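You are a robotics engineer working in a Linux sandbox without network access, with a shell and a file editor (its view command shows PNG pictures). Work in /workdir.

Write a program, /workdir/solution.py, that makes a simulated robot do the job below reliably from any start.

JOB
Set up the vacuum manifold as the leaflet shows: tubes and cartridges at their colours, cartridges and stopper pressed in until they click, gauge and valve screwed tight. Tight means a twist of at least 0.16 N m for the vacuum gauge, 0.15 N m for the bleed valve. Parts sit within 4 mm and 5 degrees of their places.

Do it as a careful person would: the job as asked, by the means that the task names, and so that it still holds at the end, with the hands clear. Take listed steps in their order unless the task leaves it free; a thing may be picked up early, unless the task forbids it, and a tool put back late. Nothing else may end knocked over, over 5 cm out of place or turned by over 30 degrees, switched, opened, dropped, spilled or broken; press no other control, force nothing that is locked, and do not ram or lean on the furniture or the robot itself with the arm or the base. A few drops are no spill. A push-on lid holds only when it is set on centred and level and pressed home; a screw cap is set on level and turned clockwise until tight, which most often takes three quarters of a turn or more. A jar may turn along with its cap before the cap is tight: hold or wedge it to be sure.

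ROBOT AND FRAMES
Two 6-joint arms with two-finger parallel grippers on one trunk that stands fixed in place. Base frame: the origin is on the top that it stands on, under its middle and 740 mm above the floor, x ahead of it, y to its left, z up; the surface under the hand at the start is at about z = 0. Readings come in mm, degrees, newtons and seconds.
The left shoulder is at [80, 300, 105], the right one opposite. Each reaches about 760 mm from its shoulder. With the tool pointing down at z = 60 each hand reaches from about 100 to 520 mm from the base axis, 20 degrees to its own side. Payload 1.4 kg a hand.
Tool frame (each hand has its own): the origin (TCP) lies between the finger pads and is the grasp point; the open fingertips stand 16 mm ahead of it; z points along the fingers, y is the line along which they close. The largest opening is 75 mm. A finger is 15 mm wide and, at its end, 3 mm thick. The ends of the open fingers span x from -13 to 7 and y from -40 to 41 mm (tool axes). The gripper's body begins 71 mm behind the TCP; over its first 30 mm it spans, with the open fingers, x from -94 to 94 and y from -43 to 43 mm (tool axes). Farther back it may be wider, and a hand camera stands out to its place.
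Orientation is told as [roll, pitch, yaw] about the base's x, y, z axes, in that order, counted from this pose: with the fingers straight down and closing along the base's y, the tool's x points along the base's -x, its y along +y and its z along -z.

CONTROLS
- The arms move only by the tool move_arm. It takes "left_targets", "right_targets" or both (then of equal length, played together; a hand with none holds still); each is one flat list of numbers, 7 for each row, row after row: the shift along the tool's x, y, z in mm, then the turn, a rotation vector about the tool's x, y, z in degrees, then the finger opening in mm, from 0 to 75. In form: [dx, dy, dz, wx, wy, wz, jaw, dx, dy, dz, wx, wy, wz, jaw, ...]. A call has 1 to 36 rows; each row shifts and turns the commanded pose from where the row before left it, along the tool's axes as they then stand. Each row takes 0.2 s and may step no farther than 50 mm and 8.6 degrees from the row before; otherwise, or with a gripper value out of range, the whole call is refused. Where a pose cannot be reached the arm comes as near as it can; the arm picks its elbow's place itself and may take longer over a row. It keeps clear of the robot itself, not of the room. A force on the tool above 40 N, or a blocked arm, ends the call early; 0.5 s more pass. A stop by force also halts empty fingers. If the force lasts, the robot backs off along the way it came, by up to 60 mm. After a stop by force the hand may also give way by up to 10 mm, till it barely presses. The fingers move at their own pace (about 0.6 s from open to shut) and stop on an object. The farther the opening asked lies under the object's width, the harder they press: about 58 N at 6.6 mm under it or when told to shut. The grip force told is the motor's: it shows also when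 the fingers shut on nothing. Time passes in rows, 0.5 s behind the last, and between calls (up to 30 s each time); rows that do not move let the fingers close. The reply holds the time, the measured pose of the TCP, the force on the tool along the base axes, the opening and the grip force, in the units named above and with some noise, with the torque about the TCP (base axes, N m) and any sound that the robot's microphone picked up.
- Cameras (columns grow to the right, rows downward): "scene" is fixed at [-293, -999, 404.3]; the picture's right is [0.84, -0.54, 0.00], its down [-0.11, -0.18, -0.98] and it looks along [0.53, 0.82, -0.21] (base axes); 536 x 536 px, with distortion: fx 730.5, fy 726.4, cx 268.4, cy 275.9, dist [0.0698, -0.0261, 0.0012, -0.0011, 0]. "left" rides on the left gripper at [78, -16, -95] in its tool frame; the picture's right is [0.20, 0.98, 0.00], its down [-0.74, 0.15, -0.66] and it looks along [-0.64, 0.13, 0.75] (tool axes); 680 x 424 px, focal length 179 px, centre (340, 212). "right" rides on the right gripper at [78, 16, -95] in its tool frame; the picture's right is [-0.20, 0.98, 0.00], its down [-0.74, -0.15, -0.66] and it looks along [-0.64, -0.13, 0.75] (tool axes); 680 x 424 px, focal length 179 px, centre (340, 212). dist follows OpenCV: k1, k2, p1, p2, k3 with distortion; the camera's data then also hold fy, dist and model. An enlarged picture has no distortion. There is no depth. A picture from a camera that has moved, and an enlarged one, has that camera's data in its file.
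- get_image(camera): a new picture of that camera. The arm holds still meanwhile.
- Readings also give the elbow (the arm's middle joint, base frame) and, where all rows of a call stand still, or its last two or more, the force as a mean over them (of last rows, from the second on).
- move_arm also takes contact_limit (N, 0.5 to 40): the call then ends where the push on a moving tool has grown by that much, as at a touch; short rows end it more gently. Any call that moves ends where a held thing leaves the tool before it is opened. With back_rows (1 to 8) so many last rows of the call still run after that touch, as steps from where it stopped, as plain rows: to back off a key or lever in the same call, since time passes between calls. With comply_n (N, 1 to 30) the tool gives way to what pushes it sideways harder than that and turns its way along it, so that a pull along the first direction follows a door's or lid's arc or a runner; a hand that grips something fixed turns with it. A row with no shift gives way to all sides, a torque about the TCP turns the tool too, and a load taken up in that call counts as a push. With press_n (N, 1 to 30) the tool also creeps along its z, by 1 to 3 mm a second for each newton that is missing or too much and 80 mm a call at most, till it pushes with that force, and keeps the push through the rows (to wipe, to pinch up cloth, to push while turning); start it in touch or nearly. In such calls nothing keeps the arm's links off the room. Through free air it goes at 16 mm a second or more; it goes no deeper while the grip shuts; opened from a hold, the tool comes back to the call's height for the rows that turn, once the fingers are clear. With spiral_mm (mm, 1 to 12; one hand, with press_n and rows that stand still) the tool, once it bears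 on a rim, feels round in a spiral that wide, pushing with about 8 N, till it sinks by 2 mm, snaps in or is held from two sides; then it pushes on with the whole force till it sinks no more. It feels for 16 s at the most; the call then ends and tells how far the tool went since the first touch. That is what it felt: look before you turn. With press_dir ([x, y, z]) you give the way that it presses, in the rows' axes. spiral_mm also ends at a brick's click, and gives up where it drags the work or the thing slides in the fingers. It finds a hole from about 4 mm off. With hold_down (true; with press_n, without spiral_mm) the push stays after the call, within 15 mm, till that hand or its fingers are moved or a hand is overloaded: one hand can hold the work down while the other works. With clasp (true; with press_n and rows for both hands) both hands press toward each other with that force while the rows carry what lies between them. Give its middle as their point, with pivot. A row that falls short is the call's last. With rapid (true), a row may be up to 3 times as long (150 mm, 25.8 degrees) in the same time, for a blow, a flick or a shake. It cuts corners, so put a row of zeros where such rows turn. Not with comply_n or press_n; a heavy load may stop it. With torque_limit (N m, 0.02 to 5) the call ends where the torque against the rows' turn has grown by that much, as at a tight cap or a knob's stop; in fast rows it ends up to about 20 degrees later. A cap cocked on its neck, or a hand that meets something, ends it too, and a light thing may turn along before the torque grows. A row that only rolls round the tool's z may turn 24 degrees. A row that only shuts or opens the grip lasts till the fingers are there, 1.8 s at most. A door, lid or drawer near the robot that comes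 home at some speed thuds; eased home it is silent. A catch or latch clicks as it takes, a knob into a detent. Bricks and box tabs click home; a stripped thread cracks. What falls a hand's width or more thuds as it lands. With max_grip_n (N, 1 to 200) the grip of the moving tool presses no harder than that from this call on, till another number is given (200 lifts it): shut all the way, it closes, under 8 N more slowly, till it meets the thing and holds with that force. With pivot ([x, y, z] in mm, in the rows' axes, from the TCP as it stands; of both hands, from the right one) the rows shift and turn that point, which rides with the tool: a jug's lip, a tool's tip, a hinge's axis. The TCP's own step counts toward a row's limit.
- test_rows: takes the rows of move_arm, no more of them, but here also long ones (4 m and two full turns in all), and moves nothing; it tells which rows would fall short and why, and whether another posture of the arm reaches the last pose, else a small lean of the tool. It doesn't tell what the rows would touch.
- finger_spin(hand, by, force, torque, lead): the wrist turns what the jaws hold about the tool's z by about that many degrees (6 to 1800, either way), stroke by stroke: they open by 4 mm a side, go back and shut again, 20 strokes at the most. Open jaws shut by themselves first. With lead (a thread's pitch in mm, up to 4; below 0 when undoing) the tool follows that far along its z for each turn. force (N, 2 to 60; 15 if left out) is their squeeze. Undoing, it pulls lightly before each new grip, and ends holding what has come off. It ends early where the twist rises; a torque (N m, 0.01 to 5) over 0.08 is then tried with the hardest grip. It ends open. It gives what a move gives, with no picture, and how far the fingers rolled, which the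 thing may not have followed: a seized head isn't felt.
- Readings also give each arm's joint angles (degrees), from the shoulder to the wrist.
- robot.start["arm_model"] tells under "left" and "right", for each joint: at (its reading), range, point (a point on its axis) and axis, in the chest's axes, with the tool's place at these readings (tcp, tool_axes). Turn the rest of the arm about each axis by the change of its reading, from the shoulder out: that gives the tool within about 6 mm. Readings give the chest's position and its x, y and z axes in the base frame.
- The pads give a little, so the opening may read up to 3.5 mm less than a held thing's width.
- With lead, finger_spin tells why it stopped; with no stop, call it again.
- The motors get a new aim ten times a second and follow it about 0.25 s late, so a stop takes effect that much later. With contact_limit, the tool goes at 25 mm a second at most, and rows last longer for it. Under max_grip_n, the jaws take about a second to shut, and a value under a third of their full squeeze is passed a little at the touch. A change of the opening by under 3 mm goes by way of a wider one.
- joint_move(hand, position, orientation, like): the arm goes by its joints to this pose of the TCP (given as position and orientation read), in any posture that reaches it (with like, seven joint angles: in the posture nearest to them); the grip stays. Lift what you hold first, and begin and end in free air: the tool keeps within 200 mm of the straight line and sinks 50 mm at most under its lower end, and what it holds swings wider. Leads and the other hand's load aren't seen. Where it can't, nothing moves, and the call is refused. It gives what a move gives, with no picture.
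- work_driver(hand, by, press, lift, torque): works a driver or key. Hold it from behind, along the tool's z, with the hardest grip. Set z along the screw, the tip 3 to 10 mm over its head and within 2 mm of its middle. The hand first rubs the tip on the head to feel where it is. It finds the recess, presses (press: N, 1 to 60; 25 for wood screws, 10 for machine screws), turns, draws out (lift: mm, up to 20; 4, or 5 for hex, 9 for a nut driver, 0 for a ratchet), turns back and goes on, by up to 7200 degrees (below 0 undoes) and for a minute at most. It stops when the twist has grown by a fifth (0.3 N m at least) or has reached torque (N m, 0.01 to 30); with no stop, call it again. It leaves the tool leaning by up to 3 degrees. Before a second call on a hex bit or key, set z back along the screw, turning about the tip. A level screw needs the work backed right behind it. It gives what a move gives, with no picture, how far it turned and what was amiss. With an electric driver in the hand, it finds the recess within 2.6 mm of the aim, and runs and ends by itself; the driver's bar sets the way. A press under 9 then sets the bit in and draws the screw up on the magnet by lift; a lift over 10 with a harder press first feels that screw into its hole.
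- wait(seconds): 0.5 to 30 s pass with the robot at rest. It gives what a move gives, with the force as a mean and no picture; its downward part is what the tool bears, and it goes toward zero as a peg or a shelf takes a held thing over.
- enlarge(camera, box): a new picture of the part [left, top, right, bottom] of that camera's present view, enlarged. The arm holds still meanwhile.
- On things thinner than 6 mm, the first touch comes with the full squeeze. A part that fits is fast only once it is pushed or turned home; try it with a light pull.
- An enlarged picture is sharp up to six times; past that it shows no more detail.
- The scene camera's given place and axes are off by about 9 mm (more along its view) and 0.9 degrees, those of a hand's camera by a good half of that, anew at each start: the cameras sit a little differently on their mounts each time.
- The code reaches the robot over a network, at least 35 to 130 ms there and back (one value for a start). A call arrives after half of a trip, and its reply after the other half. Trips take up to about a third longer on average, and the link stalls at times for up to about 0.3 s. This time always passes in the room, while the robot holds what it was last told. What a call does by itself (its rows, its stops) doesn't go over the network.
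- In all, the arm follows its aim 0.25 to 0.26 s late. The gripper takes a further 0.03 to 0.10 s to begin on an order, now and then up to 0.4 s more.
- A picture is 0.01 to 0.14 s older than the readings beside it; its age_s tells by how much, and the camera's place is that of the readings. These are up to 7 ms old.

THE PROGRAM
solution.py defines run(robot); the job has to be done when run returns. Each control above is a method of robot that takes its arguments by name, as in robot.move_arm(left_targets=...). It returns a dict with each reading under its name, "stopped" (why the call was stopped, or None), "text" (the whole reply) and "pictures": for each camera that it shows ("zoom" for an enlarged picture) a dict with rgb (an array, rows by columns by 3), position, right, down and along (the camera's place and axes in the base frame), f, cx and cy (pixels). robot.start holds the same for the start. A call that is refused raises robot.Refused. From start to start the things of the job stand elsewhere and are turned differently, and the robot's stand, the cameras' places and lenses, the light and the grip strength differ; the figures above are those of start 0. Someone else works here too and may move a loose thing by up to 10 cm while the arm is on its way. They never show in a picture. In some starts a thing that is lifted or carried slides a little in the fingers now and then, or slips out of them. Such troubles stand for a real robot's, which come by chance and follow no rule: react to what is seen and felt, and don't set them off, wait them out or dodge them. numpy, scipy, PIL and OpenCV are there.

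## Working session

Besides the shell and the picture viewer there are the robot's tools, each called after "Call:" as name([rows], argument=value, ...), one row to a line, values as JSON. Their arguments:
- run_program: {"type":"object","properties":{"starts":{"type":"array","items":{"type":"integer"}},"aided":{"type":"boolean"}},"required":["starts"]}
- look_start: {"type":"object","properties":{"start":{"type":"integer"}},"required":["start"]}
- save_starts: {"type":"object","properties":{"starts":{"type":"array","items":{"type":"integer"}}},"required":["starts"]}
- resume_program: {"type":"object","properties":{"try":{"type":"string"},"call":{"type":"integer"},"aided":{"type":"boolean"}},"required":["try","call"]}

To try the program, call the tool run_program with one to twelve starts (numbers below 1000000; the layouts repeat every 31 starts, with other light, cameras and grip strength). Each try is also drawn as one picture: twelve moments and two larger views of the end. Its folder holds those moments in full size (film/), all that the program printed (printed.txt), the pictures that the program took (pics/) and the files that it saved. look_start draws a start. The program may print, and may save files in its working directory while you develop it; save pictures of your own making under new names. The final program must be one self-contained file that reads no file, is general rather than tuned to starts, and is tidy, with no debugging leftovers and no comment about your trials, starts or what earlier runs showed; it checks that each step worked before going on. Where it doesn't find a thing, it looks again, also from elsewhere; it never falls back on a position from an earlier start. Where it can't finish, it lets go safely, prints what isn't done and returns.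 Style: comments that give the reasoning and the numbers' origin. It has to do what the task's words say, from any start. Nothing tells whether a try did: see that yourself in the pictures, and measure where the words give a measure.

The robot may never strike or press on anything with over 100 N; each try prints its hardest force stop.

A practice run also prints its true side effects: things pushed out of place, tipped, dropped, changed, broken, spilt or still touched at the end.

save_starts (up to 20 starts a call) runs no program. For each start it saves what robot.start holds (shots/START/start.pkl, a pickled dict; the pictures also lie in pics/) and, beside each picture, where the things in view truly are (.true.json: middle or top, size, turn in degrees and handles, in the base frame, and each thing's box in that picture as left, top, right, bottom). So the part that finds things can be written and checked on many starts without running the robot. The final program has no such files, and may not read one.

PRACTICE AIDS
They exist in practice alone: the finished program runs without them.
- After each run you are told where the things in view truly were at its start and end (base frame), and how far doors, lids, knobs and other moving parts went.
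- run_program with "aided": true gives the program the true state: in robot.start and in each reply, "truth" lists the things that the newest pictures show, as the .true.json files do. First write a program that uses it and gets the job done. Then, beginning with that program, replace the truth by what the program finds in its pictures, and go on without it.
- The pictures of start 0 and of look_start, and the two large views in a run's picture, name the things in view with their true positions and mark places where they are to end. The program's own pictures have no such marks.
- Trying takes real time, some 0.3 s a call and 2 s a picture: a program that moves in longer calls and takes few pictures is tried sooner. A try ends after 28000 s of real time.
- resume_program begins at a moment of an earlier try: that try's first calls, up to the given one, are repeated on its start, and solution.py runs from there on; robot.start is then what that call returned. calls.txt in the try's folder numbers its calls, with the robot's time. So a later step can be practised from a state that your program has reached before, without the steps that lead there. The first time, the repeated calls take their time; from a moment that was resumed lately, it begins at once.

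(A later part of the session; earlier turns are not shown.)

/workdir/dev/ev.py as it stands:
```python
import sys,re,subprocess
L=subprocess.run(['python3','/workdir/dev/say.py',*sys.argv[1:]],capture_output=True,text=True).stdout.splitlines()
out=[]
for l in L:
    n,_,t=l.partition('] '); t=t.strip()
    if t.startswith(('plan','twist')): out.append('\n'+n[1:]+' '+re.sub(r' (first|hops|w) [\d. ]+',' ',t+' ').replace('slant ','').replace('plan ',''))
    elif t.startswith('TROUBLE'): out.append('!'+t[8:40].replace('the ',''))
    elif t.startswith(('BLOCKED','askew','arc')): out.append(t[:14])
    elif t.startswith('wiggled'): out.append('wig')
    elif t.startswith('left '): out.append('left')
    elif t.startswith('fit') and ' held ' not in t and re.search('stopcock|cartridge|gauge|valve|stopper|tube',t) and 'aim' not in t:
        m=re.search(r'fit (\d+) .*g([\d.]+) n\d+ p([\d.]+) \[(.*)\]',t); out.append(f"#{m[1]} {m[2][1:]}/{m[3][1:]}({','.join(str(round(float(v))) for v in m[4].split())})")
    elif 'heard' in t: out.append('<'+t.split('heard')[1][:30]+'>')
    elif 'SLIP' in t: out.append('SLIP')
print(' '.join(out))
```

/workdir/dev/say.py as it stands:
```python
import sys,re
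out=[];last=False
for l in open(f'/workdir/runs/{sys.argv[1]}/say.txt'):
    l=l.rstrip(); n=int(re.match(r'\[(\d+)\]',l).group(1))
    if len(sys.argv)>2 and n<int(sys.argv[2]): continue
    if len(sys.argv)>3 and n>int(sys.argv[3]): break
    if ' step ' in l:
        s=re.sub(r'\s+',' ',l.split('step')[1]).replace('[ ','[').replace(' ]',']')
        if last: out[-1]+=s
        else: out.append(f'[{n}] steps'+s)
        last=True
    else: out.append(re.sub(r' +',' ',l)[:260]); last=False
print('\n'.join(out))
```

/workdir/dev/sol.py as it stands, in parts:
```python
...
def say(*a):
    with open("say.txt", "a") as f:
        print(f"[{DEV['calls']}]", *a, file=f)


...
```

```bash
cd /workdir; cat > /tmp/w/t10.py <<'E'
import sys,glob,re,collections,numpy as np
np.set_printoptions(precision=1,suppress=True)
S=collections.defaultdict(list)
for run in sorted(glob.glob(f'/workdir/runs/{sys.argv[1]}_*')):
    L=open(run+'/say.txt').read().splitlines(); cur=None; ev=None
    for i,l in enumerate(L):
        m=re.search(r'\] plan (?:\w+ )??(rack|lid|tube|gauge|valve|stopcock|stopper|cartridge) .* slant (\S+)',l)
        if m: cur=(m[1],round(float(m[2]))); ev=None
        m=re.search(r'aim (lid|rack|block|stand) g',l)
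        if m and cur:
            if ev is None: ev=[run[-2:].strip('t'),cur[1],'']; S[cur[0],m[1]].append(ev)
            ev[2]+='a'
        if ev and 'wiggled' in l: ev[2]+='w'
        if ev and 'BLOCKED' in l: ev[2]+='X'
        if ev and 'TROUBLE' in l: ev[2]+='!'
for k,v in S.items(): print(k,len(v),'clean',sum(e[2]=='a' for e in v),' '.join(f'{r}/{s}:{e}' for r,s,e in v if e!='a'))
E
python3 /tmp/w/t10.py 028 | cut -c1-500; python3 dev/say.py 028_start15 519 560 | grep -E "steps|wiggled" | cut -c1-150; python3 dev/say.py 028_start15 648 662 | grep -E "steps|wiggled|aim" | cut -c1-150
```

```text
('tube', 'rack') 45 clean 41 10/52:a! 11/45:aw 6/52:aw 7/45:aw
('valve', 'lid') 5 clean 2 11/30:awXa 15/22:awXa 18/30:awXa
('gauge', 'lid') 10 clean 3 11/38:awXa! 15/30:awXawXawXawXawXawXawXawX!a 15/45:aw! 16/30:awXa! 4/30:a! 6/30:a! 7/30:a!
('stopcock', 'lid') 18 clean 16 10/83:awXawXawXawXa! 11/75:awXa!
('stopper', 'lid') 4 clean 2 10/-42:a!a 14/75:aw
('cartridge', 'lid') 14 clean 14 
('gauge', 'block') 1 clean 0 14/-42:aw
[519] steps [0.3 -2.4 -3.2] [-0.9 -0.5 1.1]
[522] steps [0.4 -0. 0.4] [-0. 0.7 1.2] [-0.7 -0.3 0.1] [-0.3 0.2 2.6] [-0.3 0.5 6.4]
[527] wiggled [4.8 3.9 5.3]
[529] steps [1.1 -3.1 -2.] [-0.9 -1.4 0.3]
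[532] steps [-0.3 0.1 0.5] [-0.3 0.5 1.3] [-0.2 0.5 0.4] [0.2 0.7 3.] [0.3 1. 6.4]
[537] wiggled [5.7 4.5 5.2]
[539] steps [1.1 -2.7 -2.6] [-0.1 -0.7 0.5]
[542] steps [-0.3 1. 1.] [-0.6 -0.5 -0.3] [-1. -1.1 1.1] [-0.7 -0.5 3.5] [-0.2 -0.6 7.]
[547] wiggled [4.8 3.3 5.2]
[549] steps [1.6 -2.7 -1.8] [-0.3 -0.8 -0.3]
[552] steps [-0.6 -0. 1.8] [0.5 0.4 0.9] [-0.7 0.4 0.6] [-0.5 0.7 2.9] [-0.2 1. 6.8]
[557] wiggled [4.9 4.4 5.1]
[651] steps [-0.4 -0.9 -1.2] [0.9 -0.1 3.]
[653] fit 254 aim lid g0.98 n96 p0.00 [278.1 558.8 115.1]
[653] aim changed [ 0.8 -0. -0.1]
[654] steps [-0.4 -0.3 0.1] [-0.7 -0.9 -0.2] [0.1 -0.7 -0.] [0.9 1. 0.8] [1.1 1.1 2.7] [1.3 0.8 6.4]
[660] wiggled [1.2 0.7 0.9]
```

```bash
cd /workdir; for s in 14 18; do python3 dev/ev.py 028_start$s 400 1200 | grep -E "!|BLOCK|wig|SLIP" | cut -c1-330; grep REVIEW runs/028_start$s/say.txt | cut -c1-90 | tr '\n' ';'; echo; done; python3 dev/ev.py 028_start10 250 275 | cut -c1-300; python3 dev/say.py 028_start11 284 295 | cut -c1-160;  python3 dev/say.py 028_start18 758 770 | cut -c1-160
```

```text
448 gauge 4.6 left -42 first 0.5  #171 .95/.00(339,646,20) wig #177 .98/.00(244,231,14) left 
547 stopcock 1.1 left -42 first 0.5  #188 .90/.93(274,-30,6) !stopcock was missed by f #189 .91/.89(267,-37,5) 
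559 stopcock 8.2 left -80 first 0.5  #190 .90/.00(169,223,7) !left arm was stopped: out of 
642 stopcock 8.9 left -105 first 0.5  #210 .93/.96(147,356,7) !left arm was stopped: out of 
712 stopper 5.0 right 75 first 1.2  #226 .94/.93(31,66,6) wig <: snap> #232 .78/.00(246,376,112) left 
847 stopcock 11.6 left -105 first 3.0  #259 .91/.98(148,356,7) !left arm was stopped: out of 
[1073] REVIEW blue cartridge [ 17.6 -19.   40.3] 0.6 ;[1075] REVIEW purple cartridge [ 51.4 -18.7  40. ] 0.3 ;[1077] REVIEW valve [76.2 23.8  7.2] 0.7 ;[1079] REVIEW green cartridge [-16.7 -18.6  40.2] 1.8 ;[1081] REVIEW gauge [-75.8  25.    7.5] 0.8 ;[1083] REVIEW stopcock [-16.7 -19.2  -0.5] 0.1 -0.5;[1085] REVIEW red cartridge [-84.3 -18.8  40.1] 0.7 ;[1087] REVIEW stopcock [ 17.1 -19.4  -0.6] 0.5 3.2;[1089] REVIEW stopcock [-84.7 -18.8  -1.2] 0.1 -0.2;[1091] REVIEW stopcock [ 50.9 -18.8  -0.9] 0.3 -0.1;[1093] REVIEW stopcock [-51.1 -18.2  -1.4] 0.2 -0.1;[1095] REVIEW stopper [ 85.4 -20.5  -0. ] 1.4 ;[1097] REVIEW yellow cartridge [-50.9 -18.9  39.9] 0.3 ;
402 valve 0.8 left 30.0 first 0.4  #157 .83/.00(223,138,14) wig BLOCKED arc 90 -30 #164 .86/.00(291,388,122) left 
465 stopcock 15.1 left 0 first 8.0  #165 .00/.00(254,178,7) !stopcock does not show at it #166 .01/.00(248,191,7) #167 .17/.00(256,187,7) #171 .05/.37(169,241,7) #171 .05/.33(170,201,7) #173 .00/.43(172,81,6) #232 .87/.98(316,218,6) 
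763 stopcock 11.1 left -105 first 2.2  #281 .90/.00(144,412,7) !something holds left hand ba 
[1053] REVIEW red cartridge [-84.6 -19.1  40.1] 1.3 ;[1055] REVIEW blue cartridge [ 17.2 -18.8  39.5] 0.4 ;[1057] REVIEW purple cartridge [ 51.5 -18.7  39.8] 0.9 ;[1059] REVIEW gauge [-75.7  24.1   7.4] 0.9 ;[1061] REVIEW valve [76.3 24.1  7. ] 0.4 ;[1063] REVIEW yellow cartridge [-50.5 -19.3  40.1] 2.1 ;[1065] REVIEW stopcock [-84.8 -18.7  -1.3] 0.2 1.5;[1067] REVIEW stopper [ 85.1 -19.2  -0.5] 0.6 ;[1069] REVIEW green cartridge [-17.  -18.7  39.5] 0.8 ;[1071] REVIEW stopcock [-50.6 -19.1  -1.3] 0.1 0.4;[1073] REVIEW stopcock [-17.1 -19.1  -0.9] 0.2 0.7;[1075] REVIEW stopcock [ 50.9 -19.   -1.1] 0.2 0.0;[1077] REVIEW stopcock [ 17.  -18.9  -0.8] 0.3 -0.4;
#133 .64/.00(304,119,7) !green tube does not show whe #136 .88/.83(303,119,10) 
271 blue tube 1.5 right 62 first 0.5  #138 .74/.00(450,-221,4)
[284] fit 134 green tube g0.90 n172 p1.00 [309. 16.7 11. ]
[284] moved by [0.6 0.2 0.6] tilt 0.2
[284] left green tube [ 1.7 -0.7 -0.9]
[284] CHECKPOINT c284
[284] plan blue tube 1.4 hops 1 right slant 62 w 15.8 24.8 first 0.5
[286] fit 135 stand g0.89 n288 p0.00 [ 401.1 -295.5 0.4]
[286] residual 2.5
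[287] fit 136 blue tube g0.86 n201 p1.00 [ 423.2 -340.2 3.4]
[287] moved by [-0.2 -0.5 -1.1] tilt 0.8
[288] steps [-1.7 -0.5 -0.9] [0.2 -0.1 0.2] [-0.3 -0.7 0.9] [1.1 -0.9 2.6] [4.5 -1.4 6.8] [4.4 -1.8 6.9] [3.6 -2.2 6.5]
[294] TROUBLE something holds the right hand back
[295] CHECKPOINT c295
[295] plan purple tube 1.5 hops 1 right slant 45.0 w 15.8 24.8 first 0.6
[758] closed 12.0 of 13 grip 60.1
[762] fit 279 lid g0.92 n389 p0.00 [267.9 463.1 114.9]
[762] residual 2.6
[763] lever [2.6 0. ] yaw -91.4
[763] fit 280 stopcock g0.82 n177 p0.83 [249.2 480.1 113.8]
[763] moved by [-0.3 0.7 0.2] tilt 0.2
[763] left stopcock [-0.4 0.8 0.3]
[763] CHECKPOINT c763
[763] askew 1.7
[763] CHECKPOINT c763
[763] plan stopcock 11.1 hops 2 left slant -105 w 22 31.0 first 2.2
[765] lever [ 3.2 -1.8] yaw -18.2
[765] fit 281 stopcock g0.90 n244 p1.00 [144.4 412.4 7. ]
[765] moved by [-0.2 -3.1 -0. ] tilt 0.6
[766] steps [-1.4 0.6 0.3] [-0.4 1.1 -0.] [1.5 3. 1.1] [4. 6. -0.8]
[769] TROUBLE something holds the left hand back
[770] CHECKPOINT c770
[770] plan stopcock 4.6 hops 1 left slant 68 w 22 31.0 first 2.3
```

```bash
cd /workdir; wc -l src/*; cat dev/conf.py; cat src/f_arm.py
```

```text
   220 src/a_geo.py
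   327 src/b_vision.py
   193 src/c_parts.py
   101 src/d_calib.py
   199 src/e_room.py
   373 src/f_arm.py
   749 src/g_find.py
   262 src/h_plan.py
   494 src/j_job.py
   118 src/y_dev.py
    58 src/z_dev.py
  3094 total
RESUME, SURVEY = None, False
# ---------------------------------------------------------------------------------------------
# An arm: its readings, its pictures and its moves

PARK = vec(-10, -30, 95, 70, 90, 0)  # drawn in and high, over the robot's own foot
JOINT_REACH = vec(6, 6, 6, 4.5, 3.5, 2.5)  # about how many mm the hand moves for a degree of each joint
STIFFNESS = vec(80, 80, 80, 10, 10, 10)  # of the joints, N m per radian
ROOMY = 20.0  # clearance on the way: the arm trails its command and cuts corners by about 10 mm
OVERHEAD = 112.0  # a loose thing may be where it was not seen; the tallest, a tube in its stand, has 104 mm


class Trouble(Exception):
    """A step did not go as it should."""


class Lost(Trouble):
    """A thing is not where it should be."""

    def __init__(self, thing, why, dropped=False):
        super().__init__(f"the {thing.name} {why}")
        self.thing, self.dropped = thing, dropped


class Arm:
    def __init__(self, robot, name, room, calibration):
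        self.robot, self.name, self.room, self.calibration = robot, name, room, calibration
        self.side, self.other = (1 if name == "left" else -1), None
        self.clicked = False  # whether a click has been heard since this was last cleared
        self.take(robot.start)
        self.command, self.bias, self.jaw = self.read, EYE, min(75.0, self.width)
        self.certainty = np.zeros((6, 6))  # how well the commanded pose is known; a stop leaves it unknown
        self.aside = PARK  # where it waits while the other arm works
        self.held = self.choice = None  # the thing in the hand, and the grip that was chosen for it
        self.grip, self.grips = None, []  # its pose in the tool frame, and the single measures of that
        self.closed = 0.0  # the opening at which the fingers met it
        self.mount = self.eye = nominal_camera(self.side)  # the camera's pose in the tool frame: as told, as measured
        self.random = np.random.default_rng(0)
        # The gripper's grey body fills the bottom of each picture and tells the camera's colour cast.
        grey = robot.start["pictures"][name]["rgb"][340:415, 305:375].reshape(-1, 3).mean(0) + 1
        self.gains = grey.mean() / grey

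    def take(self, reply):
        angles = Rotation.from_euler("xyz", reply[self.name + "_orientation"], degrees=True)
        self.read = frame(angles.as_matrix(), reply[self.name + "_position"]) @ TOOL_DOWN
        self.q = np.delete(reply[self.name + "_joint angles"], 2)
        self.width, self.squeeze = reply[self.name + "_width"], reply[self.name + "_grasp_force"]
        self.clicked |= any("snap" in line or "click" in line for line in reply["text"].splitlines() if "heard" in line)
        self.force, self.torque = (np.array(reply[self.name + k]) for k in ("_contact_force", "_ft_torque"))

    @property
    def tip(self):
        """From the tool frame that the readings go by to that of the real fingers."""
        return self.mount @ exp6(self.calibration.terms[self.side][MOUNT]) @ inv(self.eye)

    @property
    def tool(self):
        """Where the fingers truly are."""
        return correction(self.side, self.calibration.terms[self.side], self.q) @ self.read @ self.tip

    @property
    def posture(self):
        """The joint angles that truly go with that pose."""
        q = inverse(self.side, self.tool)
        return self.q if np.isnan(q).any() else q

    def as_read(self, poses):
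        """What the readings will be when the fingers are at these poses."""
        read = wanted = poses @ inv(self.tip)
        for _ in range(2):
            q = inverse(self.side, read)
            q = np.where(np.isnan(q), vec(0, 70, 16, 40, 90, 0), q)
            read = inv(correction(self.side, self.calibration.terms[self.side], q)) @ wanted
        return read

    # Pictures

    def develop(self, picture):
        shot = Shot(picture, self.gains)
        shot.side, shot.q = self.side, self.q
        shot.read[:3, 3] = put(self.read, self.mount[:3, 3])  # the place that comes with it is a little off
        shot.screens = [hull(put(inv(self.eye), piece)) for piece in hand_pieces(self.width)]
        shot.cam = self.calibration.camera(self.side, shot.q, shot.read)
        self.log(shot, picture)  #dbg
        return shot

    def robot_mask(self, shot):
        """Where the robot itself shows in a picture."""
        bulk = TRUNK + arm_bulk(self.side, self.q, 0)[:2] + arm_bulk(-self.side, self.other.q, 0)[:6]
        pieces = [put(self.tool, piece) for piece in hand_pieces(self.width + 4)]
        pieces.append(put(self.tool, corners((-96, -50, -110), (14, 50, -50))))
        return silhouette(shot, pieces + [put(place, corners(-half, half)) for place, half, _ in bulk],
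                          int(shot.f / 25))

    def picture(self, box=None):
        if box is None:
            return self.develop(self.robot.get_image(camera=self.name)["pictures"][self.name])
        return self.develop(self.robot.enlarge(camera=self.name, box=[int(v) for v in box])["pictures"]["zoom"])

    def pixels(self, points):
        """Where points fall in the plain picture, and which are in front of the camera."""
        local = put(inv(self.tool @ self.eye), points)
        return (340, 212) + 179.3 * local[:, :2] / np.maximum(local[:, 2:], 1), local[:, 2] > 20

    def zoom(self, points, slack=8.0):
        """The largest picture, up to 4 px a mm, that holds the points with some mm of slack around them."""
        points = np.asarray(points, float)
        least = max(1 / 6, 179.3 / 4 / max(60, np.median(put(inv(self.tool @ self.eye), points)[:, 2])))
        uv, ahead = self.pixels((points[:, None] + slack * np.vstack([np.eye(3), -np.eye(3)])).reshape(-1, 3))
        uv = np.clip(uv[ahead] if ahead.any() else uv, 0, (680, 424))
        full = vec(680, 424)
        size = np.floor(full * np.clip((np.ptp(uv, axis=0) / full).max(), least, 1))
        corner = np.clip(np.rint((uv.min(0) + uv.max(0) - size) / 2), 0, full - size)
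        return self.picture([*corner, *(corner + size)])

    def find_fingers(self):
        """Measures where the camera sits relative to the open fingers. Returns whether it worked."""
        shot, model = self.picture((204, 127, 476, 297)), finger_model(self.side)
        shot.cam, shot.screens = EYE, []
        tries = sorted((shifted(model, shot, slide(0, 0, z), 55) for z in range(-18, 19, 3)), key=lambda t: -t[0])
        fit = max((refine(model, [shot], pose, EYE, sigmas(6, 6, 7, 0.2, 0.2, 0.3)) for _, pose in tries[:3]),
                  key=lambda f: f.good)
        say(self.name, "fingers", round(fit.good, 2), fit.pose[:3, 3].round(1))  #dbg
        if fit.good > 0.75:
            self.eye = nominal_camera(self.side) @ inv(fit.pose)
        return fit.good > 0.75

    # Clearance and paths

    def clearance(self, poses, opening, load=None, ignore=(), q=None, alone=False):
        """Least clearance of the arm at each tool pose, with load: points that it carries.

        Alone, it reckons with the other arm standing aside.
        """
        q = np.nan_to_num(inverse(self.side, poses)) if q is None else q
        frames = links(self.side, q)
        points, radii = hand_balls(self.side, opening)
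        if load is not None:
            points, radii = np.vstack([points, load]), np.r_[radii, np.zeros(len(load))]
        hand = put(poses, points)
        own = bulk_distance((hand @ frames[1][:, :3, :3] + inv(frames[1])[:, None, :3, 3]).reshape(-1, 3),
                            np.tile(radii, len(q)), [(slide(0, 0, 140), vec(34, 34, 140), 34.0)])
        arm = np.stack([put(frames[k], centre) for k, centre, _ in ARM_BALLS], 1)
        radii = np.r_[radii, [r for _, _, r in ARM_BALLS]]
        other = self.other.aside if alone else self.other.posture
        extra = TRUNK + FEET + arm_bulk(-self.side, other, self.other.width)
        gaps = self.room.distance(np.concatenate([hand, arm], 1).reshape(-1, 3), np.tile(radii, len(q)),
                                  (self.held, *ignore), extra).reshape(len(q), -1)
        gaps[:, -len(ARM_BALLS)] += 2 * ROOMY  # the upper arm starts at its own column
        return np.minimum(gaps.min(1), own.reshape(len(q), -1).min(1) + 5)

    def lowest(self, poses, opening, load=None):
        """Height of the lowest point of the hand and its load."""
        points, radii = hand_balls(self.side, opening)
        low = (put(poses, points)[..., 2] - radii).min(-1)
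        return low if load is None else np.minimum(low, put(poses, load)[..., 2].min(-1))

    @property
    def load(self):
        return None if self.held is None else put(self.grip, shell(self.held.model))

    def route(self, goal):
        """Joint angles of a clear way to the goal, by a search among raised and random postures."""
        start, load = self.posture, self.load

        def length(a, b):
            return norm((a - b) * JOINT_REACH, axis=-1)

        def room_at(q):
            poses = forward(self.side, q)
            gaps = np.minimum(self.clearance(poses, self.width, load, q=q), ROOMY + 3 * margin(q))
            if self.held is not None and self.held.kind in ("rack", "lid"):  # carried about level
                gaps[(poses @ self.grip)[:, 2, 2] < 0.85] = -1
            return np.c_[gaps, self.lowest(poses, self.width, load)]

        ends = room_at(np.array([start, goal]))
        ends -= np.c_[(1.5, 1.5), 1.5 + 0.12 * ends[:, 1]]

        def free(q, roomy):
            """Near the ends of the way there may be as little room as at the ends themselves."""
            growth = vec(0.12, 0.25) * (roomy / ROOMY) ** 1.5
            near = [end + np.outer(length(q, at), growth) for end, at in zip(ends, (start, goal))]
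            return (room_at(q) >= np.minimum(np.minimum(*near), (roomy, OVERHEAD * roomy / ROOMY))).all(1)

        def clear(a, b, roomy):
            return free(np.linspace(a, b, 3 + int(length(a, b) / 14)), roomy).all()

        if clear(start, goal, ROOMY):
            return np.array([start, goal])
        for roomy, count in ((ROOMY, 60), (ROOMY, 200), (0.65 * ROOMY, 300), (0.4 * ROOMY, 400)):
            nodes = self.postures(start, goal, count)
            nodes = np.vstack([start, goal, nodes[free(nodes, roomy)]])
            cost = length(nodes[:, None], nodes) + 40
            heap, reached, checks = [(0.0, 0.0, 0, 0)], {}, 0
            while heap and 1 not in reached and checks < 5 * count:
                _, spent, node, parent = heapq.heappop(heap)
                checks += node not in reached
                if node not in reached and (node == 0 or clear(nodes[parent], nodes[node], roomy)):
                    reached[node] = parent
                    for k in {1, *np.argsort(cost[node])[:25]} - set(reached):
                        heapq.heappush(heap, (spent + cost[node, k] + 1.6 * cost[k, 1] * (k != 1),
                                              spent + cost[node, k], k, node))
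            if 1 in reached:
                path = [1]
                while path[-1]:
                    path.append(reached[path[-1]])
                return nodes[path[::-1]]
        raise Trouble(f"the {self.name} arm has no clear way")

    def postures(self, start, goal, count):
        """Postures on the way between two, with the hand raised, drawn in and tilted by random amounts."""
        r = self.random.uniform(size=(6, 3 * count))
        share = np.clip(r[0] * 2 - 0.5, 0, 1)[:, None]
        poses = forward(self.side, start + share * (goal - start))
        out = unit((poses[:, :3, 3] - arm_base(self.side)) * (1, 1, 0))
        poses[:, :3, 3] += r[1, :, None] * (260 * r[2, :, None] * Z - 170 * (r[3, :, None] - 0.25) * out)
        tilt = np.cross(out, Z) * np.radians(55 * r[1] * (r[4] - 0.3))[:, None]
        poses[:, :3, :3] = Rotation.from_rotvec(tilt).as_matrix() @ poses[:, :3, :3]
        q = inverse(self.side, poses)
        # Some more lie around the parking posture, and some close around the ends.
        noise, parked, close = self.random.normal(size=q.shape), r[5] < 0.15, r[5] > 0.75
        q[parked] = (PARK + noise * (35, 15, 15, 15, 25, 40))[parked]
        q[close] = (np.where(share < 0.5, start, goal) + noise * (15 + 70 * r[1, :, None]) / JOINT_REACH)[close]
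        return q[margin(q) > 4][:count]

    # Moves

    def send(self, commands, **options):
        """Plays commanded poses as rows. Returns the reply of the last call."""
        q = inverse(self.side, np.array(commands))
        inside = np.clip(q, JOINT_LOW, JOINT_HIGH)  # the joints' errors can take a command past a limit
        commands = np.where((abs(inside - q) > 0).any(1)[:, None, None], forward(self.side, inside), commands)
        commands = np.concatenate([[self.command], commands])
        gaps, twists = distance(commands[:-1], commands[1:])
        commands = np.concatenate([between(a, b, 1 + int(max(gap / 48, twist / 8.3)))  # a row's limits
                                   for a, b, gap, twist in zip(commands, commands[1:], gaps, twists)])
        steps = log6(inv(np.concatenate([[self.command], commands[:-1]])) @ commands)
        rows = np.c_[steps[:, :3], np.degrees(steps[:, 3:]), np.full(len(steps), self.jaw)]
        for first in range(0, len(rows), 36):
            reply = self.robot.move_arm(**{self.name + "_targets": rows[first:first + 36].ravel().tolist()}, **options)
            self.take(reply)
            self.other.take(reply)
            self.command = commands[:first + 36][-1]
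            self.note(reply, options)  #dbg
            if "out of reach" in reply["text"]:
                reply = {**reply, "stopped": reply["stopped"] or "out of reach"}
            if reply["stopped"]:
                self.command, self.bias, self.certainty = self.read, EYE, np.zeros((6, 6))
                break
        thing = self.held
        if thing is not None:
            thing.pose = self.tool @ self.grip
            if "left the tool" in (reply["stopped"] or "") or self.width < self.closed / 2 or self.squeeze < 4:
                self.held = None
                raise Lost(thing, "slipped out of the fingers", dropped=True)
        return reply

    def follow(self, poses, speed, still=0, **options):
        """Runs along closely spaced true poses at up to speed mm a row, easing in and out."""
        commands = np.concatenate([[self.command], self.as_read(poses) @ self.bias])
        gap, twist = distance(commands[:-1], commands[1:])
        course = np.r_[0, np.cumsum(np.maximum(gap / speed, twist / min(7.0, speed / 3)) + 1e-9)]
        marks = [0.0]
        while marks[-1] < course[-1]:
            ease = 0.35 + 0.6 * min(marks[-1], course[-1] - marks[-1]) if speed > 10 else 1
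            marks.append(marks[-1] + min(1, ease))
        at = np.interp(vec(*marks[1:]) * course[-1] / marks[-1], course, np.arange(len(course)))
        i = np.minimum(at.astype(int), len(commands) - 2)
        rows = commands[i] @ exp6(log6(inv(commands[i]) @ commands[i + 1]) * (at - i)[:, None])
        return self.send(list(rows) + [rows[-1]] * still, **options)

    def line(self, goal, speed=12.0, **options):
        """Straight to a true pose. It is mostly the way back, on which what made up for the lag would add to it."""
        start, self.bias = self.tool, EYE
        return self.follow(between(start, goal, 1 + int(distance(start, goal)[0] / 25)), speed, **options)

    def travel(self, goal):
        """To a true pose or to joint angles, around everything."""
        q = goal if goal.ndim == 1 else inverse(self.side, goal)
        if margin(q) < 0:
            raise Trouble(f"the {self.name} arm cannot reach there")
        for _ in range(3):
            path = self.route(q)
            self.bias = EYE
            dense = np.vstack([np.linspace(a, b, 2 + int(abs(a - b).max() / 2))[1:] for a, b in zip(path, path[1:])])
            reply = self.follow(forward(self.side, dense), 40.0, still=2)
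            if not reply["stopped"]:
                self.locate_command()
                if distance(self.tool, forward(self.side, q))[0] < 22:
                    if self.held is not None and self.held.kind in LANDMARKS:  # the arm sags under these
                        self.make_up(forward(self.side, q), 0.6)
                    return
        raise Trouble(f"the {self.name} arm was stopped on its way: {reply['stopped']}")

    def stand_aside(self):
        if abs(self.posture - self.aside).max() > 5:
            self.travel(self.aside)

    def locate_command(self):
        """The rows are relative to a pose that is never told; each rest in free air shows it to 4 mm and 0.7 degrees."""
        if self.held is None or self.held.kind not in LANDMARKS or not self.certainty.any():
            lag = sigmas(4, 4, 4, 0.7, 0.7, 0.7)
            rows, gaps = adjoint(inv(self.command)) / lag[:, None], log6(inv(self.command) @ self.read) / lag
            say("   command off", gaps[:3] * 4) if norm(gaps[:3]) > 2.5 else None  #dbg
            self.certainty = 0.9 * self.certainty + rows.T @ rows
            self.command = exp6(np.linalg.solve(self.certainty, rows.T @ gaps)) @ self.command

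    def make_up(self, pose, share=0.8):
        """Lets the next moves make up for a share of the tool's lag behind that pose."""
        self.bias = exp6(share * log6(inv(self.tool) @ pose)) @ self.bias

    def step(self, pose):
        """A short move to a true pose. Returns by how much the held thing's tip, or the tool, misses its place."""
        aim = self.as_read(pose) @ self.bias
        gap, twist = distance(self.command, aim)
        reply = self.send(between(self.command, aim, 1 + int(max(gap / 6, twist / 3))))
        if reply["stopped"]:
            raise Trouble(f"the {self.name} arm was stopped: {reply['stopped']}")
        tip = np.zeros(3) if self.held is None else self.grip[:3, 3]
        say("      step", put(self.tool, tip) - put(pose, tip))  #dbg
        return put(self.tool, tip) - put(pose, tip)

    def creep(self, poses):
        """Steps through true poses in free air. Returns the last miss.

        Friction makes the tool lag by up to a centimetre, but steadily while it goes one way: each step
        makes up for the lag that the steps before have shown.
        """
        for k, pose in enumerate(poses):
            miss = self.step(pose)
            if norm(miss) > (16, 11, 7)[min(k, 2)]:
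                raise Trouble(f"something holds the {self.name} hand back")
            self.make_up(pose)
        return miss

    def jaws(self, opening, **options):
        self.jaw = float(np.clip(opening, 0, 75))
        return self.send([self.command] * 2, **options)

    def retreat(self):
        """Draws the empty hand out of close quarters: along the fingers or upward, whichever has more room."""
        tool = self.tool
        ways = np.array([between(tool, slide(0, 0, up) @ tool @ slide(0, 0, -back), 5)
                         for up, back in ((0, 40), (20, 20), (40, 0), (0, 20))])
        gaps = self.clearance(ways.reshape(-1, 4, 4), self.width).reshape(4, 5)
        worth = np.where(margin(inverse(self.side, ways)).min(1) > 0, np.minimum(gaps, 12).sum(1) + (9, 0, 0, 0), -999)
        if self.clearance(tool[None], self.width)[0] < ROOMY and worth.max() > -999:
            self.line(ways[worth.argmax(), -1])

    def spin(self, pose):
        """By how much the hand is turned about the axis of a thing that it holds at that pose."""
        return heading((inv(pose) @ self.tool @ self.grip)[:3, 0])

    def swing(self, pose, angle, height, still=0, **options):
        """Brings the fingers to the opening last set, then turns the hand about that axis to the angle."""
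        now = self.spin(pose)
        spins = np.r_[np.linspace(now, angle, 2 + int(abs(angle - now) / 7))[1:], [angle] * still]
        rows = self.as_read(slide(0, 0, height) @ pose @ turn(Z, spins) @ inv(self.grip)) @ self.bias
        return self.send([self.command, *rows], **options)

    def braced(self, poses, force):
        """Commands with which the soft joints hold the tool at true poses while the held thing pushes down."""
        reads = self.as_read(poses) @ self.bias
        q, tip = inverse(self.side, reads), put(reads, self.grip[:3, 3])
        torques = np.stack([(np.cross(tip - f[..., :3, 3], -force * Z / 1000) * (f[..., :3, :3] @ axis)).sum(-1)
                            for f, axis in zip(links(self.side, q), joint_axes(self.side))], -1)
        return forward(self.side, q + np.degrees(torques / STIFFNESS))

    def push(self, pose, force):
        """Pushes the held thing down with about that force. Returns by how much its tip misses its place."""
        aim = self.braced(pose, force)
        gap, twist = distance(self.command, aim)
        self.send(between(self.command, aim, 1 + int(max(gap / 3, twist / 1.5))))
        say("      push", force, (self.tool @ self.grip - pose @ self.grip)[:3, 3], self.force, self.clicked)  #dbg
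        return (self.tool @ self.grip - pose @ self.grip)[:3, 3]
```

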